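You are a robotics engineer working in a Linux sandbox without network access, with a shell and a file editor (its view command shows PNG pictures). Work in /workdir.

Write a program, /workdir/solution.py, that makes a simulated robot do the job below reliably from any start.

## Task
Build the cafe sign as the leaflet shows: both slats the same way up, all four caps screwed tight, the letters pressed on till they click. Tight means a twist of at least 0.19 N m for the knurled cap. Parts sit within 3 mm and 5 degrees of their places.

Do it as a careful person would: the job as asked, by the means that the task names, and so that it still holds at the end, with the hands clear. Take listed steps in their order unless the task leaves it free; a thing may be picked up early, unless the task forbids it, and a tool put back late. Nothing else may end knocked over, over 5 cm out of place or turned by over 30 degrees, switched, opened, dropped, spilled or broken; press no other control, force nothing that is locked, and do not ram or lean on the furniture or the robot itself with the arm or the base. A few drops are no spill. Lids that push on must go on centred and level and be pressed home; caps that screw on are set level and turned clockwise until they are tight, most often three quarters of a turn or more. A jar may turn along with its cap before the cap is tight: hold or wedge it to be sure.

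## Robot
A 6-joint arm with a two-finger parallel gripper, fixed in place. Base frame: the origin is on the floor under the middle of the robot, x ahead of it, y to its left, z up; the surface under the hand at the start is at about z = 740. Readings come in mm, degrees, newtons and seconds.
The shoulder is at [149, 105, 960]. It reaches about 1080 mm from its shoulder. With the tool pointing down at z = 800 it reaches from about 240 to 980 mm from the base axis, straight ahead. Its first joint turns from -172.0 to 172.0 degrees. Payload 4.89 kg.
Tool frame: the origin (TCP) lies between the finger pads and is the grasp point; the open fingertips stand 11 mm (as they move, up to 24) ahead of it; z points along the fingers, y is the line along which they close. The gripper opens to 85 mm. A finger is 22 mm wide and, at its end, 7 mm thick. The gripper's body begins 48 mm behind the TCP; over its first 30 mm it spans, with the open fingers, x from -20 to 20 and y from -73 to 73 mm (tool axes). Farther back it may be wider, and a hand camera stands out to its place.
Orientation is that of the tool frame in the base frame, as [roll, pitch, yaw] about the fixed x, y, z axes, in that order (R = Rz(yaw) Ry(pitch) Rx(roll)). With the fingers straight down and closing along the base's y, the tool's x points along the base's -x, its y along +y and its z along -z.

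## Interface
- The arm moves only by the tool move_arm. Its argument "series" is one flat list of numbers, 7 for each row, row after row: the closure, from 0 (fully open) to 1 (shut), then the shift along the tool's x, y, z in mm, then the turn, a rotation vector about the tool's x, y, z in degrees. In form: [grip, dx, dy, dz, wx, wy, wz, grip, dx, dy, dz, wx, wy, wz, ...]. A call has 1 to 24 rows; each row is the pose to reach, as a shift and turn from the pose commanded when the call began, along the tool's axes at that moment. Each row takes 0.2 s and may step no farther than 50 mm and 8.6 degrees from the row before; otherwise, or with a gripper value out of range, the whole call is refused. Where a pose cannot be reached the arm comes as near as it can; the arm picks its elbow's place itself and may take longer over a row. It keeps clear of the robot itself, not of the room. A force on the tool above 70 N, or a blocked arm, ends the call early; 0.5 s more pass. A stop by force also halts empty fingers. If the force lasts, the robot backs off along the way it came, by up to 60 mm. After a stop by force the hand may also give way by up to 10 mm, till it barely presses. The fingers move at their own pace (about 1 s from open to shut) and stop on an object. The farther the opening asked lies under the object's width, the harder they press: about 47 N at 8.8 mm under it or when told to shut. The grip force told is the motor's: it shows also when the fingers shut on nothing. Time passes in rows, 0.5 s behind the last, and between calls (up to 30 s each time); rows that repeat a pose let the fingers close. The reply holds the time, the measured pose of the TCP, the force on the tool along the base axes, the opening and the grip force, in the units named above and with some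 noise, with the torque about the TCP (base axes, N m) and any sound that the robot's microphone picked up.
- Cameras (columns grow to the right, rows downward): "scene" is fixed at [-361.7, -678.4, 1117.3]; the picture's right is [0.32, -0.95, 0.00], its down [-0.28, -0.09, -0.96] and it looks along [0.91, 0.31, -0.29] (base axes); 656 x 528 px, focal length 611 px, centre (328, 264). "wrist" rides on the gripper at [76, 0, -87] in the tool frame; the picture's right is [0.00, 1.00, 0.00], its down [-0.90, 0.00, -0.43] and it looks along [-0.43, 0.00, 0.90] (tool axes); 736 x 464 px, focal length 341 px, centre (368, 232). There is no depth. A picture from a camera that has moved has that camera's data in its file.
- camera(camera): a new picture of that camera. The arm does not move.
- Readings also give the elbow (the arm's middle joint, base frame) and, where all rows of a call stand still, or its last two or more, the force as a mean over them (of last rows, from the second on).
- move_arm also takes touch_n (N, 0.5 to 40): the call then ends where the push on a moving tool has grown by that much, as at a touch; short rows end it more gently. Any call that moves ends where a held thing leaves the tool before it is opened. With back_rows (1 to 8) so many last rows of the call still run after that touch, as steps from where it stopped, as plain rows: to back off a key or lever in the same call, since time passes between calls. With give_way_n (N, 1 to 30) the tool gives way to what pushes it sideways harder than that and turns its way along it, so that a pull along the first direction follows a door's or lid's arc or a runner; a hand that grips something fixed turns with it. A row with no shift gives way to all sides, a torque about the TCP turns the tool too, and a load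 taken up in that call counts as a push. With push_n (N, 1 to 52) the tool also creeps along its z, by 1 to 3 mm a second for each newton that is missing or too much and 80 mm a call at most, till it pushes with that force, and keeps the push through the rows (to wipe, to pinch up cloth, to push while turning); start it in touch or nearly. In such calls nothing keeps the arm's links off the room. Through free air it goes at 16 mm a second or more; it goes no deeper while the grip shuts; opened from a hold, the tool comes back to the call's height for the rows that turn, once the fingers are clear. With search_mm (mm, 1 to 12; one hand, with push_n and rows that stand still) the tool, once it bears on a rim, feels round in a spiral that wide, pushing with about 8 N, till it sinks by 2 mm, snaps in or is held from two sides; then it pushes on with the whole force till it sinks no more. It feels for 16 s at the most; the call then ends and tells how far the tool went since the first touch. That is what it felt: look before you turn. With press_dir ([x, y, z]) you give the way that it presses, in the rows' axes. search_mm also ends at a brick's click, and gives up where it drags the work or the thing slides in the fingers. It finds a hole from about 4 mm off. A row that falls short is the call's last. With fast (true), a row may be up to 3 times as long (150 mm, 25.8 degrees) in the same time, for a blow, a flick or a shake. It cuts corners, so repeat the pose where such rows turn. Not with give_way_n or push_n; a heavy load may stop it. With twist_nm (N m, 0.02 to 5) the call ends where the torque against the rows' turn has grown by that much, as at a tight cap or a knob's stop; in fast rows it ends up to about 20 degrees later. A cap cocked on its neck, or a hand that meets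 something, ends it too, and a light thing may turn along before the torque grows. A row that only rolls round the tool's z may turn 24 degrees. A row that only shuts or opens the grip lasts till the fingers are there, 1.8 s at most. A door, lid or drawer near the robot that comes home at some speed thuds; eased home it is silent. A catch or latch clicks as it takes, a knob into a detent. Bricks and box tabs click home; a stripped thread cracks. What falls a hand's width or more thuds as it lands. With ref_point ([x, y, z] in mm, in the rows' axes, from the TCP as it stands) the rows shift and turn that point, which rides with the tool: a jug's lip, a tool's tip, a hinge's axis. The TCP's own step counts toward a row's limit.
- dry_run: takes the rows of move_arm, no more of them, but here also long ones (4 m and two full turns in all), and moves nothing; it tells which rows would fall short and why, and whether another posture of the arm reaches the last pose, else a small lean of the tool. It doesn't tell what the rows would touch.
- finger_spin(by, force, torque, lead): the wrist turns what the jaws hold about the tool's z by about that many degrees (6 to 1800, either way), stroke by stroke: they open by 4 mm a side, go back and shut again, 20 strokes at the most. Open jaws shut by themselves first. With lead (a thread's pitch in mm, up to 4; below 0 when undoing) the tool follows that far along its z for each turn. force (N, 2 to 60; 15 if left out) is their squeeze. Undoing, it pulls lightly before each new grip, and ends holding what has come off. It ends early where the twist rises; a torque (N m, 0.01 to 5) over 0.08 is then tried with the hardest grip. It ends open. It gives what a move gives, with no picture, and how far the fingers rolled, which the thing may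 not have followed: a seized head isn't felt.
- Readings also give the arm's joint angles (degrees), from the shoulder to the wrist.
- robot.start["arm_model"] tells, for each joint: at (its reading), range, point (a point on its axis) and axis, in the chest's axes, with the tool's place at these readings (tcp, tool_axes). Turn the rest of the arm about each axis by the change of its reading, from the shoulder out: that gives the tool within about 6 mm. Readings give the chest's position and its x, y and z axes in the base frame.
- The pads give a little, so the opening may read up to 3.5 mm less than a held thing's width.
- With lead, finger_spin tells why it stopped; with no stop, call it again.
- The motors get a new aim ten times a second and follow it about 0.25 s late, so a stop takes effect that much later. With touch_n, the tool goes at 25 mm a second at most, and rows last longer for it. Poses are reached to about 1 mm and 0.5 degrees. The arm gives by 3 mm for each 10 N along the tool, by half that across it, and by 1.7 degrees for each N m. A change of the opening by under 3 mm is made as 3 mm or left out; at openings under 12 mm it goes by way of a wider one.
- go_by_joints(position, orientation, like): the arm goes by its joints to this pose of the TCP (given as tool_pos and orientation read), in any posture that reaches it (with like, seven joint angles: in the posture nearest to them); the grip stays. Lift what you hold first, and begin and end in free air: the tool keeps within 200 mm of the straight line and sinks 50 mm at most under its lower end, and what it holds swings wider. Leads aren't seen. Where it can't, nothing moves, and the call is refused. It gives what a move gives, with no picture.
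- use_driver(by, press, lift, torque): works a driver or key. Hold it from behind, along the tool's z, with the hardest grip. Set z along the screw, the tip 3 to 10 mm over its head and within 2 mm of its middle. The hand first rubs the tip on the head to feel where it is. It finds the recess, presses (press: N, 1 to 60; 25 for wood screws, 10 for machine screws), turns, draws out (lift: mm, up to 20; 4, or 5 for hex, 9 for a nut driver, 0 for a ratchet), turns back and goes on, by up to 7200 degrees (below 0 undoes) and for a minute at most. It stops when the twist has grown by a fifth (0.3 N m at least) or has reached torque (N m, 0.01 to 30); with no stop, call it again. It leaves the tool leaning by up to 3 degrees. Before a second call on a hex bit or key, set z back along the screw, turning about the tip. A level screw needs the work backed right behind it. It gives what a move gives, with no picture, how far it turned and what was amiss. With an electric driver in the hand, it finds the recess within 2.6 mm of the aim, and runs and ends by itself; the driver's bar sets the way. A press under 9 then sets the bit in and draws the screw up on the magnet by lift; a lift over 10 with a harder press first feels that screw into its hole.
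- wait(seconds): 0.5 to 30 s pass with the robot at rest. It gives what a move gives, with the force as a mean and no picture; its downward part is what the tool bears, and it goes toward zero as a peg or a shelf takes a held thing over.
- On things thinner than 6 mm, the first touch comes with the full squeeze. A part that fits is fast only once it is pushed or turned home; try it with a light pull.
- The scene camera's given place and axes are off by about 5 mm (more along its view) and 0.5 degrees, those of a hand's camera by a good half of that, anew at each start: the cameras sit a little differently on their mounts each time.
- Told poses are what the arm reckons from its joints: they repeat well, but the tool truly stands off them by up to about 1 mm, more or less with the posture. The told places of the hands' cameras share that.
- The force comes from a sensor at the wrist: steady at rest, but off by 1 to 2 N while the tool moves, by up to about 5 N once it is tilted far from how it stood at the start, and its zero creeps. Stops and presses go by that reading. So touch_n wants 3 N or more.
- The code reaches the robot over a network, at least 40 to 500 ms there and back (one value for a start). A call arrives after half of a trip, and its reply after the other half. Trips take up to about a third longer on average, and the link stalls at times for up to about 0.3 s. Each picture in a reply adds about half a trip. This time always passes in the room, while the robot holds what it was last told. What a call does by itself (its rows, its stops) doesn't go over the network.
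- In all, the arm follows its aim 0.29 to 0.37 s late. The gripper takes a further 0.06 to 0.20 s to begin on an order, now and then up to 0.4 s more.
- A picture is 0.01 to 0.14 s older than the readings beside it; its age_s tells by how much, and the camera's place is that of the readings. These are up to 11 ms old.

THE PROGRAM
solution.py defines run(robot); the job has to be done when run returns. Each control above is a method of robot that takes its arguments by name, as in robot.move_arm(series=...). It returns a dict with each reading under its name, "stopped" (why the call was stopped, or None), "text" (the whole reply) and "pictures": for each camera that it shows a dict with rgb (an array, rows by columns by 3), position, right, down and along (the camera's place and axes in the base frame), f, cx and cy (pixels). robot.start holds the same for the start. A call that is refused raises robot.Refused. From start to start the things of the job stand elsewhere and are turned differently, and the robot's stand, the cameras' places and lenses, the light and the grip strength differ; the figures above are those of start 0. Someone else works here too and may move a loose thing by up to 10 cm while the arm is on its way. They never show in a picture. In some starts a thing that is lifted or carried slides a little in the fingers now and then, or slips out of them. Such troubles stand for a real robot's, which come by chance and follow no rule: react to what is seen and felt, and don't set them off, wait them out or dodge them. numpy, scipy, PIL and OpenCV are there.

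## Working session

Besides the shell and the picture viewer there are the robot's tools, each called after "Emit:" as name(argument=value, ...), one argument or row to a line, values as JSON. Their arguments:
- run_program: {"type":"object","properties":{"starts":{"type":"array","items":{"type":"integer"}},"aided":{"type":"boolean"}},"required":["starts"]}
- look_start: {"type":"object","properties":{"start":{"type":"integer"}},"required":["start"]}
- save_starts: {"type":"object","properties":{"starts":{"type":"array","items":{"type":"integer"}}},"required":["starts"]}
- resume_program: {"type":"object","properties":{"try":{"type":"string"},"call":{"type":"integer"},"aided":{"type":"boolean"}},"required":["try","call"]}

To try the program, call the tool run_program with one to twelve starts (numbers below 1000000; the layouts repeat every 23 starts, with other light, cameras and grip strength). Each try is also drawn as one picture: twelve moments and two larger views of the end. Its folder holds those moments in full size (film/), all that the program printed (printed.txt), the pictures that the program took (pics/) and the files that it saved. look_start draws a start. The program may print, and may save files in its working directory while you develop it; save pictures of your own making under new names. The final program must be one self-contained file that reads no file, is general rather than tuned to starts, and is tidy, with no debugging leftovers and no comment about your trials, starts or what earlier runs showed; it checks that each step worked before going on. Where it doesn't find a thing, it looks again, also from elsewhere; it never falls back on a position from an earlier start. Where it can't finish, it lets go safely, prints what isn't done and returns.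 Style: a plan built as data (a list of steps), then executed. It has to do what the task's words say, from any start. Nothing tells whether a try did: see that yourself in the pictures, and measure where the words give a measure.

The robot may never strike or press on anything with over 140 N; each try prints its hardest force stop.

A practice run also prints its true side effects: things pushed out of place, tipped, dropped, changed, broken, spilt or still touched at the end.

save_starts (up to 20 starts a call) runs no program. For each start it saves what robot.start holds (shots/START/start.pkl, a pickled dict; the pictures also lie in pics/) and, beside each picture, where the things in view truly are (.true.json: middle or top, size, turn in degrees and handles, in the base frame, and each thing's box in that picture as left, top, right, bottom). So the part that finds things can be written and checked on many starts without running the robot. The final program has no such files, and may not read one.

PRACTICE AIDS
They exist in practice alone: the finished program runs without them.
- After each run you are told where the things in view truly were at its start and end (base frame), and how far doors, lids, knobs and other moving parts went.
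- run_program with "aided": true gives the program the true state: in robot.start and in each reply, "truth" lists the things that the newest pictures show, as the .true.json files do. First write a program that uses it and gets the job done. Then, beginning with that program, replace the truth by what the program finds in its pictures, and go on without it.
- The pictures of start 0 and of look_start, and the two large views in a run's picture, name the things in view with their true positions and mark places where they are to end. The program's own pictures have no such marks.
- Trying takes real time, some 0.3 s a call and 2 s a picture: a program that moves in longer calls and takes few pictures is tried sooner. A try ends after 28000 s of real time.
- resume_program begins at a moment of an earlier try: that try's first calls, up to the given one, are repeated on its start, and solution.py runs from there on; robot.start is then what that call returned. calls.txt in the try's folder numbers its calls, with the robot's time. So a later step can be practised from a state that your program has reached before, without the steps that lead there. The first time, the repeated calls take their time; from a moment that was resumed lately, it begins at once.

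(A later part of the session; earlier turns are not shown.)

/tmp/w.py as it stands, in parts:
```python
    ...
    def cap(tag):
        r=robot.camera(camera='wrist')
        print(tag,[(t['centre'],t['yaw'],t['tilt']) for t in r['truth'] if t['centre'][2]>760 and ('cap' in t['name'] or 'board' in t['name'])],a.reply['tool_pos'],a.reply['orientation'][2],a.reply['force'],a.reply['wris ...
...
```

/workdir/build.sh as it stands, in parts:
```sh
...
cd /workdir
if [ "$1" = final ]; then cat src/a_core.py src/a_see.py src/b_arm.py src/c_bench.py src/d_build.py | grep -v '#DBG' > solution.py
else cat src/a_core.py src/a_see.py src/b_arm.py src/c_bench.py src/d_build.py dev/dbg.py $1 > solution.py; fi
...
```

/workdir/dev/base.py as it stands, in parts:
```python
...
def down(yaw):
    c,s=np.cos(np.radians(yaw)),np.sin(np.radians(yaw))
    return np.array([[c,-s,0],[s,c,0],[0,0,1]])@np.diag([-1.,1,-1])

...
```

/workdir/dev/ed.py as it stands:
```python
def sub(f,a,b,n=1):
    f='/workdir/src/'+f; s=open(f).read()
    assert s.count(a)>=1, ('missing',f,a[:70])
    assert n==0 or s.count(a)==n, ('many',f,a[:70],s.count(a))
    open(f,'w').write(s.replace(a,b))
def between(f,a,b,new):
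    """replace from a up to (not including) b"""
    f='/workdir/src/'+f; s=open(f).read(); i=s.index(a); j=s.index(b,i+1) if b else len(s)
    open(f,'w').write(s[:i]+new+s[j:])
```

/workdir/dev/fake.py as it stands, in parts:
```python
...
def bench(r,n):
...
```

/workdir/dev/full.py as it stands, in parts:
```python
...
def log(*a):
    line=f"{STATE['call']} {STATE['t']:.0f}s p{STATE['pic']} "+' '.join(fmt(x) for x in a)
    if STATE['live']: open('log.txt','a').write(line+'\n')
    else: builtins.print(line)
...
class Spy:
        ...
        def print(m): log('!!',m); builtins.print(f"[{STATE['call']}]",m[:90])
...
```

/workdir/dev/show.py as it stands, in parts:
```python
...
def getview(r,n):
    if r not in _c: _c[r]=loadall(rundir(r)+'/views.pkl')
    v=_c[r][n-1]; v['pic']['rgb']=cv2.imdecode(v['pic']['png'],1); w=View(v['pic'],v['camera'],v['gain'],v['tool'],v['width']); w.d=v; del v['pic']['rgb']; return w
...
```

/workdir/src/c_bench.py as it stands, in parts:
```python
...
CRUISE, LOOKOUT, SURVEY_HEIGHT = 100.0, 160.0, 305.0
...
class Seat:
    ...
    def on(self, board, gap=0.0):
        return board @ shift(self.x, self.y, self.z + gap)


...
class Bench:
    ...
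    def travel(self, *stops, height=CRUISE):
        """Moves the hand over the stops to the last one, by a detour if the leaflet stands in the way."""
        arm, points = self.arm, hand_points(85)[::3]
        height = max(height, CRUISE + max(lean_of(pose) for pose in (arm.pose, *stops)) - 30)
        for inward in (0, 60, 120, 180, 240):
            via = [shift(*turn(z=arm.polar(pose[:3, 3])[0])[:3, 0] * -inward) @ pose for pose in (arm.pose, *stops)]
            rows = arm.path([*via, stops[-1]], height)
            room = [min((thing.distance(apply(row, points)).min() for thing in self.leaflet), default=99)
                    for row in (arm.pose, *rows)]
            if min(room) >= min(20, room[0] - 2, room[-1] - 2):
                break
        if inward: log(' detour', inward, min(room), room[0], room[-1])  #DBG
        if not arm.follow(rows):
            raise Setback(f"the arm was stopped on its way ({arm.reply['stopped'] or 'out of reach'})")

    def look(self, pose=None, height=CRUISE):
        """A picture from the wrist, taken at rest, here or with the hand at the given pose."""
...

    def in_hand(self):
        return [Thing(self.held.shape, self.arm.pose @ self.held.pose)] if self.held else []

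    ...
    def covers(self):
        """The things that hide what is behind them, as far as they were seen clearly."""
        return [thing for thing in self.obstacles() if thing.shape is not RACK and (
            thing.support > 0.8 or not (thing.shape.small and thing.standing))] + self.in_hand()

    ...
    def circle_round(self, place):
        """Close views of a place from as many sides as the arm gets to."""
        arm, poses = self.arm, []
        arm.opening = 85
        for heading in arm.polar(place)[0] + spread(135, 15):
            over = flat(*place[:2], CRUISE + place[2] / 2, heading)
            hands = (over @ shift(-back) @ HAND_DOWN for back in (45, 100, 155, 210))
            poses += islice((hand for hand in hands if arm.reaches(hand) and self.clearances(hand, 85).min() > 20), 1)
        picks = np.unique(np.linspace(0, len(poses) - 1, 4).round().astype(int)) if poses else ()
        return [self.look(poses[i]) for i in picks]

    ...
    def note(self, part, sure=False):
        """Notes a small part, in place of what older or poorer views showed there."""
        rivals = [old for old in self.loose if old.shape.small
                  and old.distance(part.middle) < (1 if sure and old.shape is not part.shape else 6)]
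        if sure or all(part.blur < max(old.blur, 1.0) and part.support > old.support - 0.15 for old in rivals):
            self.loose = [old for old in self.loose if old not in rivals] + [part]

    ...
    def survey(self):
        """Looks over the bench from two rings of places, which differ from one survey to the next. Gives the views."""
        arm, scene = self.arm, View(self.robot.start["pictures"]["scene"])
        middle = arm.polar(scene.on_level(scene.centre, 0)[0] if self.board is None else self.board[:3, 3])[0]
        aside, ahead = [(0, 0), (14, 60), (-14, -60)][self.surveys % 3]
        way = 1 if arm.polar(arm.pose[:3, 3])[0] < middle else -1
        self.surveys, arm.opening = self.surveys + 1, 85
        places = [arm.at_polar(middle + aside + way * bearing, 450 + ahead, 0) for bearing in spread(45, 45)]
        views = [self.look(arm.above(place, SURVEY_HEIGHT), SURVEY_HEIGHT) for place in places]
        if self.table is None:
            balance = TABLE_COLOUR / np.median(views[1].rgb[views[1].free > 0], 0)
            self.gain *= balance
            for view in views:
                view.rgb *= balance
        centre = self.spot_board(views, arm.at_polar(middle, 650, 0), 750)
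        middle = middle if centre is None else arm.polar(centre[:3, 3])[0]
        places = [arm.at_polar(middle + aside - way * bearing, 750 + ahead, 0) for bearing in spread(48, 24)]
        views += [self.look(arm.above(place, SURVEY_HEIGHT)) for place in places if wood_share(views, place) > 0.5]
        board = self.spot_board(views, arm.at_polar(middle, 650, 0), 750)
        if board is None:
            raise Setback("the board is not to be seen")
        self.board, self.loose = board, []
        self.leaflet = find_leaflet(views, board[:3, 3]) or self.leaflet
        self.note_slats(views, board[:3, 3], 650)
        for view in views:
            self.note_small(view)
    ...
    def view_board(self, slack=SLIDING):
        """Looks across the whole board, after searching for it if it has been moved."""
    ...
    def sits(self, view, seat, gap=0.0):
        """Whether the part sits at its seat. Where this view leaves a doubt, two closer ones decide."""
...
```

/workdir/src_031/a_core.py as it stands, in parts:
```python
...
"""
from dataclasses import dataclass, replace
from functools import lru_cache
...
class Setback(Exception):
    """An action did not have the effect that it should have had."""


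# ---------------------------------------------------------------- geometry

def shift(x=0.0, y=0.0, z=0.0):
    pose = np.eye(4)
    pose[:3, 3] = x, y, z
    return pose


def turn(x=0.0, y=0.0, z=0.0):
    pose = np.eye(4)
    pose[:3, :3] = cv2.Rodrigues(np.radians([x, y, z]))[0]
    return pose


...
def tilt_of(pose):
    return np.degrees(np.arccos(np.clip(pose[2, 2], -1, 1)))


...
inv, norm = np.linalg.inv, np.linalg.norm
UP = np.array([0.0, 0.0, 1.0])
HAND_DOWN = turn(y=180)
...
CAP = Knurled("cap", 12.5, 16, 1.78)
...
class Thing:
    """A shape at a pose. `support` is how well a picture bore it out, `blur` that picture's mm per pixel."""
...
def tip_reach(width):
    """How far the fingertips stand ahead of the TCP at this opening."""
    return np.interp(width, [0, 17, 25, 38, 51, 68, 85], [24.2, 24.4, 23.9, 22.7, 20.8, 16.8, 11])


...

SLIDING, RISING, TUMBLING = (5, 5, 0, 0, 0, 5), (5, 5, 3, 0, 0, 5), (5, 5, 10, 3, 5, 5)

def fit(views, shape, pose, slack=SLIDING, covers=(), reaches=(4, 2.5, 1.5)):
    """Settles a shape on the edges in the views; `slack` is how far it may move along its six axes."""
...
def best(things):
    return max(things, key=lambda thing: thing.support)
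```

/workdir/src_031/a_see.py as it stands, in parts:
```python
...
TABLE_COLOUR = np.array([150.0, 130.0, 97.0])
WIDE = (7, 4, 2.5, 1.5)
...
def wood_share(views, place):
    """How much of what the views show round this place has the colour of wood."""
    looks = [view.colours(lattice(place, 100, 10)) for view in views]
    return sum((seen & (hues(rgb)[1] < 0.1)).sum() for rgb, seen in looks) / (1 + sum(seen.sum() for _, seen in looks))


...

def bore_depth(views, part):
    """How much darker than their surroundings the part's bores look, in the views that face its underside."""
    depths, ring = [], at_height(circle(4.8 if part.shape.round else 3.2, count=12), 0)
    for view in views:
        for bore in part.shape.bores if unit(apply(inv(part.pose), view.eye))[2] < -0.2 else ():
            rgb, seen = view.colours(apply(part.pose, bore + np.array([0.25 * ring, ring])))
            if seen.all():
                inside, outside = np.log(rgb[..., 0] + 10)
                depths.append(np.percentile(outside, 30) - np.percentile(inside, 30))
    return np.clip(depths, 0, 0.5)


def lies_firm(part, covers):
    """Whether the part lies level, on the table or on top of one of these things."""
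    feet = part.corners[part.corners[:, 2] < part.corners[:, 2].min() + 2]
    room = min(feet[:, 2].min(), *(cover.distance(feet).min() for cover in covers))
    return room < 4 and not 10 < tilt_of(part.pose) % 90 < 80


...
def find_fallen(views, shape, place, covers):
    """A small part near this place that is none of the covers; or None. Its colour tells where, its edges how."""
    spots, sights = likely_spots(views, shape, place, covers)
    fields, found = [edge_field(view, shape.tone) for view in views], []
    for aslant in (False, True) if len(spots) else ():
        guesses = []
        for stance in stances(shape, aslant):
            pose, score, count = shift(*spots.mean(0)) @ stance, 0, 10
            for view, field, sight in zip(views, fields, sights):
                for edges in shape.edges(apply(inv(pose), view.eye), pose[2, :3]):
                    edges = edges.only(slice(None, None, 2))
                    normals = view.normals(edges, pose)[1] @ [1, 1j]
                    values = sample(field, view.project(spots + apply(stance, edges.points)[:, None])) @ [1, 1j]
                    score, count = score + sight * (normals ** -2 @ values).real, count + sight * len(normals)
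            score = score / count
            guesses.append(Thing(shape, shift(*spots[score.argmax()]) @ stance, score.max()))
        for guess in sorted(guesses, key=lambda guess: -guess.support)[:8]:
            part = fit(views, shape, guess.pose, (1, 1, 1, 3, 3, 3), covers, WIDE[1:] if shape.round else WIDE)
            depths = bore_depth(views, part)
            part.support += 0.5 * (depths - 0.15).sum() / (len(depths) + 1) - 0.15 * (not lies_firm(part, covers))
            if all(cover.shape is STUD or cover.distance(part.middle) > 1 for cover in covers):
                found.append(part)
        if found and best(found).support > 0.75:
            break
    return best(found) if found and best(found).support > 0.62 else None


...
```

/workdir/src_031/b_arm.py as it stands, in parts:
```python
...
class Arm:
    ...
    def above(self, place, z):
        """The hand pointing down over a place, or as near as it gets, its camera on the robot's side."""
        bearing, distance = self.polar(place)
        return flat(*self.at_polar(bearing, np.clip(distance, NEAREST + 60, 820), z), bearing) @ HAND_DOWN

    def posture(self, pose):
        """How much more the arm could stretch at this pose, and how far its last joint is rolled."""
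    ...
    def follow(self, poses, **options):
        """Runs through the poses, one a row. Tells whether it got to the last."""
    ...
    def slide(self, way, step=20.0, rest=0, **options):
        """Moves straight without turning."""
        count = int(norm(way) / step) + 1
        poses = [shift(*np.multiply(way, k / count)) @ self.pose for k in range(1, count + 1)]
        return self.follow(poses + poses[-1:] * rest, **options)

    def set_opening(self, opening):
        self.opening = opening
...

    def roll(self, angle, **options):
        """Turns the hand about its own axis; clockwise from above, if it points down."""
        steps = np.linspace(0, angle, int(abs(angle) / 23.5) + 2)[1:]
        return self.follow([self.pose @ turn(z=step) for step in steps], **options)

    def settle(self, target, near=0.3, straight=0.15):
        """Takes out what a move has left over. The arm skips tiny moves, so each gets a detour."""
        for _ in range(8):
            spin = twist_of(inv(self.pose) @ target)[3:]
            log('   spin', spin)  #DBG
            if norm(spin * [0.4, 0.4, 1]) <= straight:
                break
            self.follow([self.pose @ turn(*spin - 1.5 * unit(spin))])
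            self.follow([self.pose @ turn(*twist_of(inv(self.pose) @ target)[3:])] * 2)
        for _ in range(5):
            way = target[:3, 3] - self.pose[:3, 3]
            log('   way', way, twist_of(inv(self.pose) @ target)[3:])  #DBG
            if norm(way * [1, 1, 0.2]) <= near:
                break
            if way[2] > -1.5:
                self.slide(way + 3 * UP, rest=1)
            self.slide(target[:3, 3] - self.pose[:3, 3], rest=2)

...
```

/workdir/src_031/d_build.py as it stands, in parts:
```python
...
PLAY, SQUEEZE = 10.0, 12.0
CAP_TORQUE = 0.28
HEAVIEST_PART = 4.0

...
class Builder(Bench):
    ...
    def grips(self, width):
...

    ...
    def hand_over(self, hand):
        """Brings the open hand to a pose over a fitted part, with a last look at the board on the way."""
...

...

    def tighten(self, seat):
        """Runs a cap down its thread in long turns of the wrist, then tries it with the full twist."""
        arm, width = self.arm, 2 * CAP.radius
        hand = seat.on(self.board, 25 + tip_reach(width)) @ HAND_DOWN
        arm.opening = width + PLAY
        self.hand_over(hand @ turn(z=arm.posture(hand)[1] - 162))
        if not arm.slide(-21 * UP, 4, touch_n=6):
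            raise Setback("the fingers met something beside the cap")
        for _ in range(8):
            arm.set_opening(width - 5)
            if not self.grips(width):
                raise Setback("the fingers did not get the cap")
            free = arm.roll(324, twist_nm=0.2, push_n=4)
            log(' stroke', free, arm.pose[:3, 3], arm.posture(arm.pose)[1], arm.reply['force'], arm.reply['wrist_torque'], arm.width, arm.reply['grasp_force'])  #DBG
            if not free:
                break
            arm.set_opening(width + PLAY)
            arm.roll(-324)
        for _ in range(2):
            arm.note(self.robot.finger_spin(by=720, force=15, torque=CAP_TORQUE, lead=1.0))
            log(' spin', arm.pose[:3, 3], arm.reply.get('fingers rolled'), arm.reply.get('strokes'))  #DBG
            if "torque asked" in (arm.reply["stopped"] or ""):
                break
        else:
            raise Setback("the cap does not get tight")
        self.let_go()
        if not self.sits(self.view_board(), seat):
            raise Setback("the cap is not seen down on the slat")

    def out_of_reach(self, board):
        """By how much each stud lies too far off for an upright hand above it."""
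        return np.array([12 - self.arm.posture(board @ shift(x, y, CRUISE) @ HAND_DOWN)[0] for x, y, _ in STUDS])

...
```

View /workdir/dev/a.jpg

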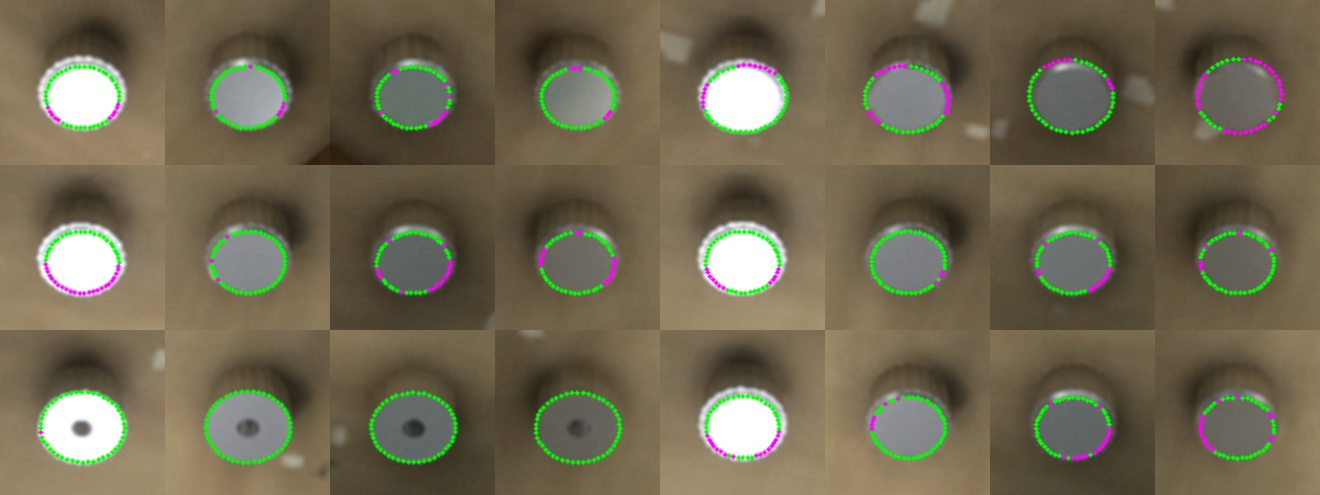

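```bash
cd /workdir && cp -r src src_033 && export OMP_NUM_THREADS=1 OPENBLAS_NUM_THREADS=1 && cat > /tmp/e.py <<'E'
exec(open('/workdir/dev/ed.py').read())
# the bore decides the way up
sub('a_see.py','''def bore_depth(views, part):
    """How much darker than their surroundings the part's bores look, in the views that face its underside."""''',
'''def bore_evidence(views, part):
    """Above zero if the views that face the part's underside show its bores as dark spots; below if they don't."""''')
sub('a_see.py','    return np.clip(depths, 0, 0.5)\n','    return 0.5 * (np.clip(depths, 0, 0.5) - 0.15).sum() / (len(depths) + 1)\n')
sub('a_see.py','''            part = fit(views, shape, guess.pose, (1, 1, 1, 3, 3, 3), covers, WIDE[1:] if shape.round else WIDE)
            depths = bore_depth(views, part)
            part.support += 0.5 * (depths - 0.15).sum() / (len(depths) + 1) - 0.15 * (not lies_firm(part, covers))
''','''            part = fit(views, shape, guess.pose, ROCKING, covers, WIDE[1:] if shape.round else WIDE)
            part.support += bore_evidence(views, part) - 0.15 * (not lies_firm(part, covers))
''')
sub('a_see.py','''    return best(found) if found and best(found).support > 0.62 else None
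''','''    if not found or (part := best(found)).support < 0.62:
        return None
    if shape is CAP:
        flipped = fit(views, shape, part.pose @ shift(z=shape.height) @ turn(x=180), ROCKING, covers, WIDE[1:])
        part.pose = max(part, flipped, key=lambda way: bore_evidence(views, way)).pose
    return part
''')
sub('a_core.py','SLIDING, RISING, TUMBLING = (5, 5, 0, 0, 0, 5), (5, 5, 3, 0, 0, 5), (5, 5, 10, 3, 5, 5)',
'SLIDING, RISING = (5, 5, 0, 0, 0, 5), (5, 5, 3, 0, 0, 5)\nROCKING, TUMBLING = (1, 1, 1, 3, 3, 3), (5, 5, 10, 3, 5, 5)')
# viewpoints that the arm does not get to
sub('a_core.py','''    """An action did not have the effect that it should have had."""
''','''    """An action did not have the effect that it should have had."""


class OutOfReach(Setback):
    """The arm stayed short of a pose without having touched anything."""
''')
sub('c_bench.py','''            raise Setback(f"the arm was stopped on its way ({arm.reply['stopped'] or 'out of reach'})")
''','''            raise Setback(arm.reply["stopped"]) if arm.reply["stopped"] else OutOfReach("the arm did not get there")
''')
sub('c_bench.py','''    def in_hand(self):''','''    def look_from(self, poses, height=CRUISE):
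        """Pictures from those of the poses that the arm gets to."""
        views = []
        for pose in poses:
            with suppress(OutOfReach):
                views.append(self.look(pose, height))
        return views

    def in_hand(self):''')
sub('a_core.py','from dataclasses','from contextlib import suppress\nfrom dataclasses')
sub('c_bench.py','return [self.look(poses[i]) for i in picks]','return self.look_from(poses[i] for i in picks)')
sub('c_bench.py','''        views = [self.look(arm.above(place, SURVEY_HEIGHT), SURVEY_HEIGHT) for place in places]
        if self.table is None:
            balance = TABLE_COLOUR / np.median(views[1].rgb[views[1].free > 0], 0)
''','''        views = self.look_from((arm.above(place, SURVEY_HEIGHT) for place in places), SURVEY_HEIGHT)
        if not views:
            raise OutOfReach("the arm does not get over the bench")
        if self.table is None:
            grounds = [np.median(view.rgb[view.free > 0], 0) for view in views]
            balance = TABLE_COLOUR / min(grounds, key=lambda colour: colour[2] / colour[0])
''')
sub('c_bench.py','views += [self.look(arm.above(place, SURVEY_HEIGHT)) for place in places if wood_share(views, place) > 0.5]',
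'views += self.look_from(arm.above(place, SURVEY_HEIGHT) for place in places if wood_share(views, place) > 0.5)')
# tightening
between('b_arm.py','    def roll(self','    def settle(','''    def roll(self, angle, rise=0.0, **options):
        """Turns the hand about its own axis; clockwise from above, if it points down."""
        shares = np.linspace(0, 1, int(abs(angle) / 23.5) + 2)[1:]
        return self.follow([shift(z=share * rise) @ self.pose @ turn(z=share * angle) for share in shares], **options)

    def feel_level(self, opening, depth):
        """The height of what the fingertips come down on within this depth."""
        self.set_opening(opening)
        self.slide(-depth * UP, 1.5, touch_n=4)
        self.follow([self.pose] * 3, push_n=4)
        return self.pose[2, 3] - tip_reach(self.width)

''')
between('d_build.py','    def tighten(self','    def out_of_reach(','''    def screw_down(self):
        """Turns the cap between the fingers in long strokes of the wrist till it bears the full twist.

        Each stroke begins at the same height: fingertips that rub on the slat would pass for a tight cap.
        """
        arm, width, height = self.arm, 2 * CAP.radius, self.arm.pose[2, 3]
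        for stroke in range(1, 10):
            arm.set_opening(width - 5)
            if not self.grips(width):
                raise Setback("the fingers did not get the cap")
            free = arm.roll(STROKE, twist_nm=0.2, push_n=4)
            log(' stroke', free, arm.pose[:3, 3], arm.posture(arm.pose)[1], arm.reply['force'], arm.reply['wrist_torque'], arm.width, arm.reply['grasp_force'])  #DBG
            if not free or stroke * STROKE > THREAD_TURN:
                arm.note(self.robot.finger_spin(by=150, force=15, torque=CAP_TORQUE, lead=1.0))
                log(' twist', arm.pose[:3, 3], arm.reply.get('fingers rolled'), arm.reply.get('strokes'))  #DBG
                if "torque asked" in (arm.reply["stopped"] or ""):
                    return
            arm.set_opening(width + PLAY)
            arm.roll(arm.posture(arm.pose)[1] - STROKE / 2, rise=height - arm.pose[2, 3])
        raise Setback("the cap does not get tight")

    def tighten(self, seat):
        """Screws a cap tight, and feels whether it has come down on the slat."""
        arm, opening = self.arm, 2 * CAP.radius + PLAY
        hand = seat.on(self.board, 26 + tip_reach(opening)) @ HAND_DOWN
        arm.opening = opening
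        self.hand_over(hand @ turn(z=arm.posture(hand)[1] - STROKE / 2))
        if not arm.slide(-18.5 * UP, 4, touch_n=6):
            raise Setback("the fingers met something beside the cap")
        self.screw_down()
        slat = arm.feel_level(opening, 12)
        arm.slide((CAP.height + 7) * UP)
        gap = arm.feel_level(14, 12) - CAP.height - slat
        log(' capgap', gap, slat)  #DBG
        if gap > 1.2 or not self.sits(self.view_board(), seat):
            raise Setback("the cap is not down on the slat")

''')
sub('d_build.py','CAP_TORQUE = 0.28\nHEAVIEST_PART = 4.0','STROKE, THREAD_TURN = 324.0, 1200.0\nCAP_TORQUE = 0.28  # N m\nHEAVIEST_PART = 4.0  # N')
E
python3 /tmp/e.py && ./build.sh && cat > dev/t35.py <<'E'
exec(open('dev/fake.py').read())
import re
L=[];n=0
for f in sorted(glob.glob('runs/031*/log.txt')+glob.glob('runs/029*/log.txt')):
    r=f.split('/')[1]
    for l in open(f):
        if ' examine cap ' in l and 'None' not in l:
            k=int(l.split()[2][1:]); x=np.array(re.findall(r'-?\d+\.\d+',l),float); W=[getview(r,j) for j in range(k-3,k+1)]
            b=bench(r,k); b.loose=[t for t in b.loose if norm(t.middle-x[3:6])>20]
            p=find_fallen(W,CAP,x[:3],b.covers()); n+=1
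            if not p or p.pose[2,:3]@x[6:9]<.5:
                print(r,k,x[3:],p and (p.middle,p.pose[2,:3],p.support)); 
            if p:
                q=Thing(CAP,p.pose@shift(z=16)@turn(x=180)); L.append((round(bore_evidence(W,p),2),round(bore_evidence(W,q),2),round(tilt_of(p.pose))))
print(n,[tuple(map(float,l)) for l in L if l[0]-l[1]<.1 and l[2]>20])
E
python3 dev/t35.py
```

```text
1925 solution.py
029_start132 89 [580.87 465.75  27.79  -0.09   0.04  -0.99   0.66] (array([582.26, 463.5 ,  30.88]), array([ 1.  , -0.  ,  0.06]), np.float64(0.6489066637201807))
029_start132 146 [674.25 288.64   7.08   0.01  -0.03  -1.     0.9 ] (array([674.19, 288.61,   8.79]), array([-0.  ,  0.02,  1.  ]), np.float64(0.8946873061358929))
029_start132 193 [561.31 442.51  27.13  -0.13  -0.08  -0.99   0.73] (array([561.14, 442.32,  26.14]), array([-0.22,  0.15,  0.96]), np.float64(0.6918742544949055))
029_start152 65 [484.06 288.68   7.05   0.03  -0.03  -1.     0.81] (array([484.02, 288.96,   8.66]), array([0.01, 0.03, 1.  ]), np.float64(0.8212192257245382))
029_start152 99 [806.12 547.92   7.04   0.01  -0.    -1.     0.89] (array([806.18, 548.19,   8.76]), array([0.03, 0.01, 1.  ]), np.float64(0.84375))
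029_start152 109 [745.64 444.77   6.5    0.02  -0.04  -1.     0.92] (array([745.91, 444.78,   8.39]), array([-0.  ,  0.02,  1.  ]), np.float64(0.9244313128292561))
029_start152 119 [745.93 444.48   6.54   0.01  -0.05  -1.     0.9 ] (array([746.01, 444.77,   8.35]), array([-0.01,  0.03,  1.  ]), np.float64(0.9302014087637266))
029_start152 129 [744.6  444.14   6.55   0.02  -0.03  -1.     0.87] (array([744.58, 444.36,   8.45]), array([0.01, 0.  , 1.  ]), np.float64(0.8722916642824808))
029_start152 144 [744.89 443.83   6.77   0.04  -0.05  -1.     0.8 ] (array([745.03, 443.94,   8.17]), array([ 0.01, -0.02,  1.  ]), np.float64(0.828125))
031_start132 150 [669.37 363.05   7.33   0.01  -0.    -1.     0.91] (array([669.44, 362.6 ,   8.83]), array([0.  , 0.03, 1.  ]), np.float64(0.9087499976158142))
031_start132 177 [811.41 336.92   7.32   0.01  -0.02  -1.     0.9 ] (array([811.72, 336.7 ,   9.05]), array([-0.01,  0.04,  1.  ]), np.float64(0.8983831120034059))
031_start132 189 [806.42 304.54   7.14   0.01  -0.02  -1.     0.92] (array([806.77, 304.02,   8.74]), array([-0.02,  0.05,  1.  ]), np.float64(0.9035416642824808))
031_start132 201 [806.55 285.47   6.89   0.    -0.03  -1.     0.92] (array([806.95, 285.46,   8.57]), array([-0.03,  0.02,  1.  ]), np.float64(0.9153039169808229))
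123 [(-0.05000000074505806, -0.05000000074505806, 88.0), (-0.029999999329447746, -0.05000000074505806, 87.0), (0.029999999329447746, -0.029999999329447746, 89.0), (0.029999999329447746, -0.05000000074505806, 91.0), (0.05999999865889549, -0.03999999910593033, 91.0)]
```

```bash
cd /workdir && export OMP_NUM_THREADS=1 OPENBLAS_NUM_THREADS=1 && cat > dev/t36.py <<'E'
exec(open('dev/fake.py').read())
for r,k,P in (('029_start132',89,(581,465)),('029_start132',146,(674,288)),('029_start132',193,(561,442)),('029_start152',65,(484,288)),('029_start152',99,(806,548)),('029_start152',109,(745,444)),('029_start152',144,(745,444)),('031_start132',150,(669,363)),('031_start132',177,(811,337)),('031_start132',189,(806,304)),('031_start132',201,(806,285))):
    print(r,k,{(tuple(t['centre']),t['tilt']) for j in range(k-3,k+1) for t in getview(r,j).d['truth'] if 'cap' in t['name'] and norm(np.subtract(t['centre'][:2],P))<20})
E
python3 dev/t36.py
```

```text
029_start132 89 {((581.0, 465.0, 771.0), 90)}
029_start132 146 {((674.0, 289.0, 748.0), 0)}
029_start132 193 {((560.0, 441.0, 771.0), 90)}
029_start152 65 {((484.0, 289.0, 748.0), 0)}
029_start152 99 {((806.0, 548.0, 748.0), 0)}
029_start152 109 {((746.0, 446.0, 748.0), 0)}
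029_start152 144 {((745.0, 445.0, 748.0), 0)}
031_start132 150 {((670.0, 363.0, 748.0), 0)}
031_start132 177 {((812.0, 337.0, 748.0), 0)}
031_start132 189 {((807.0, 305.0, 748.0), 0)}
031_start132 201 {((807.0, 286.0, 748.0), 0)}
```

Emit:
run_program(
  starts=[247,249,251,152,241,230],
  aided=true,
)

```text
start 247: the program ran to its end; ended at 1435 s after 673 calls; force stops 0; side effects: none; picture: runs/041_start247/film.png
truly, at the start (base frame, mm): sign backboard middle [509.0, 527.0, 766.0], turned -41.0 degrees; sign spacer middle [514.0, 161.0, 750.0], turned -70.0 degrees; sign spacer middle [608.0, 123.0, 750.0], turned -119.0 degrees; sign spacer middle [687.0, 346.0, 750.0], turned 20.0 degrees; sign spacer middle [622.0, 289.0, 750.0], turned -19.0 degrees; teal arrow slat middle [315.0, 810.0, 758.0], turned 41.0 degrees; white letter slat middle [402.0, 764.0, 761.0], turned 45.0 degrees; knurled cap middle [792.0, 204.0, 748.0], turned -120.0 degrees; knurled cap middle [726.0, 314.0, 748.0], turned 158.0 degrees; knurled cap middle [548.0, 201.0, 748.0], turned 129.0 degrees; knurled cap middle [913.0, 307.0, 748.0], turned 44.0 degrees; raised f letter middle [720.0, 525.0, 747.0], turned 6.0 degrees; raised e letter middle [804.0, 509.0, 747.0], turned 147.0 degrees; raised c letter middle [604.0, 671.0, 747.0], turned -27.0 degrees; raised a letter middle [903.0, 436.0, 747.0], turned -88.0 degrees
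truly, at the end (base frame, mm): sign backboard middle [509.0, 526.0, 766.0], turned -41.0 degrees; sign spacer middle [637.0, 466.0, 768.0], turned 94.0 degrees; sign spacer middle [584.0, 406.0, 768.0], turned 10.0 degrees; teal arrow slat middle [483.0, 496.0, 780.0], turned -41.0 degrees; white letter slat middle [535.0, 556.0, 783.0], turned -41.0 degrees; knurled cap middle [434.0, 645.0, 791.0], turned -131.0 degrees; knurled cap middle [381.0, 585.0, 791.0], turned 176.0 degrees; knurled cap middle [637.0, 466.0, 791.0], turned -157.0 degrees; knurled cap middle [584.0, 406.0, 791.0], turned 84.0 degrees; raised f letter middle [554.0, 540.0, 791.0], turned -42.0 degrees; raised e letter middle [591.0, 506.0, 791.0], turned -42.0 degrees; raised c letter middle [479.0, 606.0, 791.0], turned -41.0 degrees; raised a letter middle [516.0, 573.0, 791.0], turned -41.0 degrees
[673] The sign is built.

start 249: the program ran to its end; ended at 1546 s after 784 calls; force stops 0; side effects: none; picture: runs/041_start249/film.png
truly, at the start (base frame, mm): sign backboard middle [390.0, 511.0, 766.0], turned -132.0 degrees; sign spacer middle [696.0, 588.0, 750.0], turned 103.0 degrees; sign spacer middle [666.0, 328.0, 750.0], turned -119.0 degrees; sign spacer middle [622.0, 377.0, 750.0], turned -156.0 degrees; sign spacer middle [943.0, 566.0, 750.0], turned -127.0 degrees; teal arrow slat middle [340.0, 824.0, 758.0], turned 46.0 degrees; white letter slat middle [388.0, 747.0, 761.0], turned 42.0 degrees; knurled cap middle [810.0, 131.0, 748.0], turned 177.0 degrees; knurled cap middle [609.0, 247.0, 748.0], turned 30.0 degrees; knurled cap middle [737.0, 338.0, 748.0], turned 137.0 degrees; knurled cap middle [639.0, 424.0, 748.0], turned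 30.0 degrees; raised f letter middle [586.0, 334.0, 747.0], turned -118.0 degrees; raised e letter middle [740.0, 420.0, 747.0], turned 154.0 degrees; raised c letter middle [607.0, 700.0, 747.0], turned 11.0 degrees; raised a letter middle [789.0, 527.0, 747.0], turned 6.0 degrees
truly, at the end (base frame, mm): sign backboard middle [391.0, 510.0, 766.0], turned -133.0 degrees; sign spacer middle [270.0, 438.0, 768.0], turned 118.0 degrees; sign spacer middle [454.0, 637.0, 768.0], turned -137.0 degrees; sign spacer middle [329.0, 383.0, 768.0], turned -128.0 degrees; sign spacer middle [512.0, 583.0, 768.0], turned -64.0 degrees; teal arrow slat middle [421.0, 483.0, 780.0], turned 48.0 degrees; white letter slat middle [362.0, 537.0, 783.0], turned 47.0 degrees; knurled cap middle [271.0, 438.0, 791.0], turned -162.0 degrees; knurled cap middle [512.0, 583.0, 791.0], turned 84.0 degrees; knurled cap middle [330.0, 384.0, 791.0], turned 158.0 degrees; knurled cap middle [453.0, 637.0, 791.0], turned 2.0 degrees; raised f letter middle [379.0, 556.0, 791.0], turned 47.0 degrees; raised e letter middle [413.0, 592.0, 791.0], turned 47.0 degrees; raised c letter middle [312.0, 482.0, 791.0], turned 47.0 degrees; raised a letter middle [345.0, 519.0, 791.0], turned 48.0 degrees
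[784] The sign is built.

start 251: the program ran to its end; ended at 1317 s after 651 calls; force stops 0; side effects: none; picture: runs/041_start251/film.png
truly, at the start (base frame, mm): sign backboard middle [565.0, 470.0, 766.0], turned -143.0 degrees; sign spacer middle [817.0, 309.0, 750.0], turned 32.0 degrees; sign spacer middle [703.0, 40.0, 750.0], turned -116.0 degrees; sign spacer middle [593.0, 289.0, 750.0], turned -10.0 degrees; sign spacer middle [721.0, 315.0, 750.0], turned 136.0 degrees; teal arrow slat middle [359.0, 771.0, 758.0], turned 43.0 degrees; white letter slat middle [417.0, 714.0, 761.0], turned 45.0 degrees; knurled cap middle [930.0, 159.0, 748.0], turned 142.0 degrees; knurled cap middle [438.0, 284.0, 748.0], turned -77.0 degrees; knurled cap middle [751.0, 218.0, 748.0], turned 110.0 degrees; knurled cap middle [606.0, 61.0, 748.0], turned 45.0 degrees; raised f letter middle [883.0, 127.0, 747.0], turned -114.0 degrees; raised e letter middle [604.0, 198.0, 747.0], turned 18.0 degrees; raised c letter middle [1028.0, 380.0, 747.0], turned -159.0 degrees; raised a letter middle [842.0, 178.0, 747.0], turned -35.0 degrees
truly, at the end (base frame, mm): sign backboard middle [564.0, 470.0, 766.0], turned -143.0 degrees; sign spacer middle [696.0, 520.0, 768.0], turned 105.0 degrees; sign spacer middle [481.0, 357.0, 768.0], turned -72.0 degrees; teal arrow slat middle [588.0, 438.0, 780.0], turned 37.0 degrees; white letter slat middle [540.0, 502.0, 783.0], turned 37.0 degrees; knurled cap middle [433.0, 421.0, 791.0], turned 172.0 degrees; knurled cap middle [481.0, 357.0, 791.0], turned -64.0 degrees; knurled cap middle [648.0, 583.0, 791.0], turned 93.0 degrees; knurled cap middle [696.0, 519.0, 791.0], turned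 129.0 degrees; raised f letter middle [560.0, 517.0, 791.0], turned 37.0 degrees; raised e letter middle [600.0, 547.0, 791.0], turned 37.0 degrees; raised c letter middle [480.0, 457.0, 791.0], turned 37.0 degrees; raised a letter middle [520.0, 487.0, 791.0], turned 37.0 degrees
[651] The sign is built.

start 152: the program ran to its end; ended at 2033 s after 989 calls; force stops 0; side effects: none; picture: runs/041_start152/film.png
truly, at the start (base frame, mm): sign backboard middle [527.0, 607.0, 766.0], turned -61.0 degrees; sign spacer middle [855.0, 318.0, 750.0], turned 156.0 degrees; sign spacer middle [757.0, 195.0, 750.0], turned 162.0 degrees; sign spacer middle [699.0, 406.0, 750.0], turned 170.0 degrees; sign spacer middle [737.0, 502.0, 750.0], turned -73.0 degrees; teal arrow slat middle [281.0, 844.0, 758.0], turned 46.0 degrees; white letter slat middle [323.0, 771.0, 761.0], turned 41.0 degrees; knurled cap middle [341.0, 507.0, 748.0], turned -71.0 degrees; knurled cap middle [484.0, 289.0, 748.0], turned -153.0 degrees; knurled cap middle [806.0, 548.0, 748.0], turned -61.0 degrees; knurled cap middle [710.0, 267.0, 748.0], turned 24.0 degrees; raised f letter middle [638.0, 297.0, 747.0], turned -73.0 degrees; raised e letter middle [924.0, 442.0, 747.0], turned -157.0 degrees; raised c letter middle [432.0, 403.0, 747.0], turned -7.0 degrees; raised a letter middle [760.0, 349.0, 747.0], turned -52.0 degrees
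truly, at the end (base frame, mm): sign backboard middle [525.0, 607.0, 766.0], turned -61.0 degrees; sign spacer middle [555.0, 470.0, 768.0], turned -170.0 degrees; sign spacer middle [424.0, 705.0, 768.0], turned 28.0 degrees; sign spacer middle [495.0, 744.0, 768.0], turned 131.0 degrees; sign spacer middle [625.0, 508.0, 768.0], turned -31.0 degrees; teal arrow slat middle [490.0, 588.0, 780.0], turned -61.0 degrees; white letter slat middle [559.0, 626.0, 783.0], turned -61.0 degrees; knurled cap middle [625.0, 508.0, 791.0], turned -3.0 degrees; knurled cap middle [495.0, 744.0, 791.0], turned 109.0 degrees; knurled cap middle [555.0, 469.0, 791.0], turned 13.0 degrees; knurled cap middle [425.0, 706.0, 791.0], turned 36.0 degrees; raised f letter middle [571.0, 605.0, 791.0], turned -61.0 degrees; raised e letter middle [595.0, 561.0, 791.0], turned -60.0 degrees; raised c letter middle [523.0, 692.0, 790.0], turned -61.0 degrees; raised a letter middle [547.0, 648.0, 790.0], turned -61.0 degrees
[112] Setback: stopped in row 18: the held thing left the tool; the commanded pose is now the me
[344] Setback: stopped in row 5: the held thing left the tool; the commanded pose is now the mea
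[456] Setback: stopped in row 6: the held thing left the tool; the commanded pose is now the mea
[710] Setback: stopped in row 5: the held thing left the tool; the commanded pose is now the mea
[989] The sign is built.

start 241: the program ran to its end; ended at 1385 s after 710 calls; force stops 0; side effects: none; picture: runs/041_start241/film.png
truly, at the start (base frame, mm): sign backboard middle [672.0, 672.0, 766.0], turned -37.0 degrees; sign spacer middle [951.0, 300.0, 750.0], turned -48.0 degrees; sign spacer middle [814.0, 275.0, 750.0], turned 0.0 degrees; sign spacer middle [474.0, 529.0, 750.0], turned 25.0 degrees; sign spacer middle [691.0, 327.0, 750.0], turned -137.0 degrees; teal arrow slat middle [380.0, 884.0, 758.0], turned 45.0 degrees; white letter slat middle [419.0, 812.0, 761.0], turned 47.0 degrees; knurled cap middle [521.0, 614.0, 748.0], turned -114.0 degrees; knurled cap middle [763.0, 379.0, 748.0], turned -1.0 degrees; knurled cap middle [874.0, 398.0, 748.0], turned -123.0 degrees; knurled cap middle [853.0, 504.0, 748.0], turned 105.0 degrees; raised f letter middle [679.0, 258.0, 747.0], turned -27.0 degrees; raised e letter middle [763.0, 212.0, 747.0], turned -122.0 degrees; raised c letter middle [618.0, 411.0, 747.0], turned -99.0 degrees; raised a letter middle [897.0, 170.0, 747.0], turned 71.0 degrees
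truly, at the end (base frame, mm): sign backboard middle [617.0, 630.0, 766.0], turned -42.0 degrees; sign spacer middle [690.0, 509.0, 768.0], turned -10.0 degrees; sign spacer middle [744.0, 569.0, 768.0], turned 77.0 degrees; teal arrow slat middle [590.0, 600.0, 780.0], turned -42.0 degrees; white letter slat middle [644.0, 659.0, 783.0], turned -42.0 degrees; knurled cap middle [690.0, 510.0, 791.0], turned -123.0 degrees; knurled cap middle [744.0, 569.0, 791.0], turned 60.0 degrees; knurled cap middle [545.0, 750.0, 791.0], turned -147.0 degrees; knurled cap middle [491.0, 691.0, 791.0], turned 122.0 degrees; raised f letter middle [662.0, 642.0, 791.0], turned -42.0 degrees; raised e letter middle [699.0, 609.0, 791.0], turned -42.0 degrees; raised c letter middle [588.0, 710.0, 791.0], turned -42.0 degrees; raised a letter middle [625.0, 676.0, 791.0], turned -42.0 degrees
[710] The sign is built.

start 230: the program ran to its end; ended at 1942 s after 867 calls; force stops 0; side effects: none; picture: runs/041_start230/film.png
truly, at the start (base frame, mm): sign backboard middle [591.0, -164.0, 766.0], turned 141.0 degrees; sign spacer middle [320.0, -617.0, 750.0], turned 9.0 degrees; sign spacer middle [472.0, -697.0, 750.0], turned -65.0 degrees; sign spacer middle [672.0, -602.0, 750.0], turned -158.0 degrees; sign spacer middle [414.0, -613.0, 750.0], turned 94.0 degrees; teal arrow slat middle [973.0, -119.0, 758.0], turned -42.0 degrees; white letter slat middle [868.0, -154.0, 761.0], turned -47.0 degrees; knurled cap middle [222.0, -598.0, 748.0], turned -147.0 degrees; knurled cap middle [387.0, -521.0, 748.0], turned -158.0 degrees; knurled cap middle [525.0, -740.0, 748.0], turned -148.0 degrees; knurled cap middle [439.0, -564.0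, 748.0], turned -50.0 degrees; raised f letter middle [280.0, -715.0, 747.0], turned 169.0 degrees; raised e letter middle [547.0, -339.0, 747.0], turned 43.0 degrees; raised c letter middle [814.0, -332.0, 747.0], turned 170.0 degrees; raised a letter middle [497.0, -425.0, 747.0], turned -21.0 degrees
truly, at the end (base frame, mm): sign backboard middle [588.0, -164.0, 766.0], turned 141.0 degrees; teal arrow slat middle [562.0, -195.0, 780.0], turned -39.0 degrees; white letter slat middle [613.0, -134.0, 783.0], turned -39.0 degrees; knurled cap middle [667.0, -281.0, 791.0], turned -78.0 degrees; knurled cap middle [718.0, -219.0, 791.0], turned -177.0 degrees; knurled cap middle [458.0, -110.0, 791.0], turned -141.0 degrees; knurled cap middle [509.0, -48.0, 791.0], turned -26.0 degrees; raised f letter middle [632.0, -149.0, 791.0], turned -40.0 degrees; raised e letter middle [671.0, -181.0, 791.0], turned -39.0 degrees; raised c letter middle [555.0, -86.0, 791.0], turned -39.0 degrees; raised a letter middle [593.0, -118.0, 791.0], turned -39.0 degrees
[140] Setback: the fingers did not get the spacer
[554] Setback: stopped in row 7: the held thing left the tool; the commanded pose is now the mea
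[716] Setback: stopped in row 10: the held thing left the tool; the commanded pose is now the me
[867] The sign is built.
```

```bash
cd /workdir && ls && ls runs | tail -20 && grep -h -E " (capgap|twist) " runs/041*/log.txt | head -80; grep -il crack runs/041*/* 2>/dev/null
```

```text
build.sh
dev
final_a.py
pics
runs
shots
solution.py
src
src_029
src_031
src_033
src_ok22
start0
033_start247
033_start248
033_start249
033_start250
033_start251
033_start252
034_start247
034_start249
034_start250
034_start251
035_start249
037_start247
038_start249
039_start249
041_start152
041_start230
041_start241
041_start247
041_start249
041_start251
417 814s p98  twist [496.10 744.40 72.21] 150.00 3
422 849s p98    reply None the twist at the wrist rose to the torque asked for [496.80 744.20 806.20] [-0.10 1.20 -0.30] [-0.17 -0.01 -0.01] 37.60
422 849s p98  twist [496.80 744.20 66.71] 0.00 2
429 860s p98  capgap -0.13 42.67
569 1174s p126    reply None the twist at the wrist rose to the torque asked for [625.80 508.30 810.50] [0.50 0.40 0.00] [-0.07 0.06 0.00] 38.10
569 1174s p126  twist [625.80 508.30 71.01] 110.00 4
576 1186s p126  capgap -0.31 42.95
650 1366s p137    reply None the twist at the wrist rose to the torque asked for [424.80 705.10 813.60] [-0.20 1.20 1.10] [-0.20 -0.05 0.02] 37.60
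650 1366s p137  twist [424.80 705.10 74.11] 128.00 4
657 1378s p137  capgap 0.07 42.67
839 1783s p177    reply None the twist at the wrist rose to the torque asked for [555.00 469.00 811.40] [0.00 1.20 0.60] [-0.23 -0.01 0.03] 37.20
839 1783s p177  twist [555.00 469.00 71.91] 129.00 4
846 1795s p177  capgap -0.03 42.97
325 676s p64  twist [510.40 -48.60 72.25] 150.00 3
330 698s p64    reply None the twist at the wrist rose to the torque asked for [511.00 -48.70 812.40] [-0.20 -0.40 0.30] [0.07 -0.03 0.00] 37.10
330 698s p64  twist [511.00 -48.70 72.65] 19.00 2
337 711s p64  capgap -0.03 43.41
394 870s p72    reply None the twist at the wrist rose to the torque asked for [718.80 -219.40 810.40] [-0.50 -0.30 0.60] [0.04 -0.07 -0.03] 37.40
394 870s p72  twist [718.80 -219.40 70.65] 111.00 4
401 883s p72  capgap 0.07 43.61
454 1022s p79  twist [458.90 -110.10 72.75] 150.00 3
459 1044s p79    reply None the twist at the wrist rose to the torque asked for [458.50 -110.80 811.90] [0.00 0.20 -0.50] [-0.01 0.01 0.00] 37.40
459 1044s p79  twist [458.50 -110.80 72.15] 0.00 2
466 1056s p79  capgap -0.03 43.51
527 1207s p86  twist [666.30 -281.20 70.85] 150.00 3
532 1230s p86    reply None the twist at the wrist rose to the torque asked for [666.30 -281.60 811.50] [-0.50 -0.20 -0.20] [0.05 -0.08 -0.02] 37.40
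532 1230s p86  twist [666.30 -281.60 71.75] 8.00 2
539 1242s p86  capgap 0.04 43.65
342 600s p66  twist [544.80 751.70 69.60] 150.00 3
347 620s p66    reply None the twist at the wrist rose to the torque asked for [544.50 751.40 812.20] [-0.20 -0.50 -0.20] [0.06 -0.04 -0.01] 37.20
347 620s p66  twist [544.50 751.40 73.30] 0.00 2
354 630s p66  capgap 0.07 43.46
401 751s p73  twist [747.90 573.40 69.70] 150.00 3
406 771s p73    reply None the twist at the wrist rose to the torque asked for [747.70 573.20 811.40] [-0.30 -0.30 -0.40] [0.06 -0.03 -0.01] 37.20
406 771s p73  twist [747.70 573.20 72.50] 0.00 2
413 782s p73  capgap -0.23 43.66
479 933s p82  twist [491.60 691.10 69.50] 150.00 3
484 952s p82    reply None the twist at the wrist rose to the torque asked for [491.80 690.90 811.40] [-0.10 -0.50 -0.50] [0.06 -0.02 -0.02] 37.20
484 952s p82  twist [491.80 690.90 72.50] 0.00 2
491 963s p82  capgap -0.43 43.76
556 1130s p93  twist [689.50 509.40 70.60] 150.00 3
561 1150s p93    reply None the twist at the wrist rose to the torque asked for [690.20 509.40 811.70] [0.30 -0.50 -0.80] [0.08 0.04 -0.04] 37.20
561 1150s p93  twist [690.20 509.40 72.80] 18.00 2
568 1161s p93  capgap -0.42 43.76
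277 555s p53  twist [434.60 644.20 70.63] 150.00 3
282 576s p53    reply None the twist at the wrist rose to the torque asked for [434.60 644.20 813.10] [-0.10 -0.10 0.30] [0.02 -0.03 0.02] 37.20
282 576s p53  twist [434.60 644.20 73.43] 9.00 2
289 589s p53  capgap -0.34 43.30
345 733s p61  twist [636.90 466.10 72.03] 150.00 3
350 754s p61    reply None the twist at the wrist rose to the torque asked for [637.60 465.50 812.10] [0.00 0.20 0.20] [-0.02 0.01 0.03] 37.20
350 754s p61  twist [637.60 465.50 72.43] 0.00 2
357 767s p61  capgap -0.24 43.30
411 904s p68  twist [381.30 584.40 71.93] 150.00 3
416 924s p68    reply None the twist at the wrist rose to the torque asked for [381.60 584.60 813.00] [0.40 0.10 -0.20] [-0.01 0.05 0.03] 37.20
416 924s p68  twist [381.60 584.60 73.33] 1.00 2
423 936s p68  capgap -0.54 43.50
485 1094s p76    reply None the twist at the wrist rose to the torque asked for [583.80 405.60 812.20] [0.00 0.20 0.40] [-0.02 -0.02 0.02] 37.60
485 1094s p76  twist [583.80 405.60 72.53] 110.00 4
492 1106s p76  capgap -0.20 43.27
417 772s p96  twist [270.10 438.00 71.66] 150.00 3
422 793s p96    reply None the twist at the wrist rose to the torque asked for [270.40 437.90 813.30] [-1.50 -0.10 0.10] [0.01 -0.21 -0.01] 37.60
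422 793s p96  twist [270.40 437.90 73.06] 0.00 2
429 804s p96  capgap -0.05 42.93
488 956s p104    reply None the twist at the wrist rose to the torque asked for [452.80 636.40 812.20] [-1.70 0.30 0.80] [-0.03 -0.22 -0.03] 37.60
488 956s p104  twist [452.80 636.40 71.96] 128.00 4
495 967s p104  capgap -0.35 43.23
554 1117s p112    reply None the twist at the wrist rose to the torque asked for [329.30 383.80 812.30] [-1.30 0.50 0.70] [-0.04 -0.18 0.00] 37.60
554 1117s p112  twist [329.30 383.80 72.06] 111.00 4
561 1128s p112  capgap -0.15 42.93
622 1264s p119  twist [511.90 582.60 71.46] 150.00 3
627 1286s p119    reply None the twist at the wrist rose to the torque asked for [511.50 582.70 812.40] [-1.80 0.70 0.70] [-0.09 -0.26 -0.02] 37.60
627 1286s p119  twist [511.50 582.70 72.16] 7.00 2
634 1297s p119  capgap -0.05 43.03
290 553s p55    reply None the twist at the wrist rose to the torque asked for [434.10 421.80 813.10] [-0.60 0.10 0.20] [-0.02 -0.08 0.01] 37.70
290 553s p55  twist [434.10 421.80 73.51] 111.00 4
297 565s p55  capgap -0.26 43.61
351 706s p62    reply None the twist at the wrist rose to the torque asked for [649.40 583.00 811.30] [-0.40 0.00 0.20] [0.01 -0.06 0.01] 38.00
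351 706s p62  twist [649.40 583.00 71.71] 110.00 4
358 718s p62  capgap -0.07 43.51
413 847s p69  twist [481.30 356.60 72.81] 150.00 3
```

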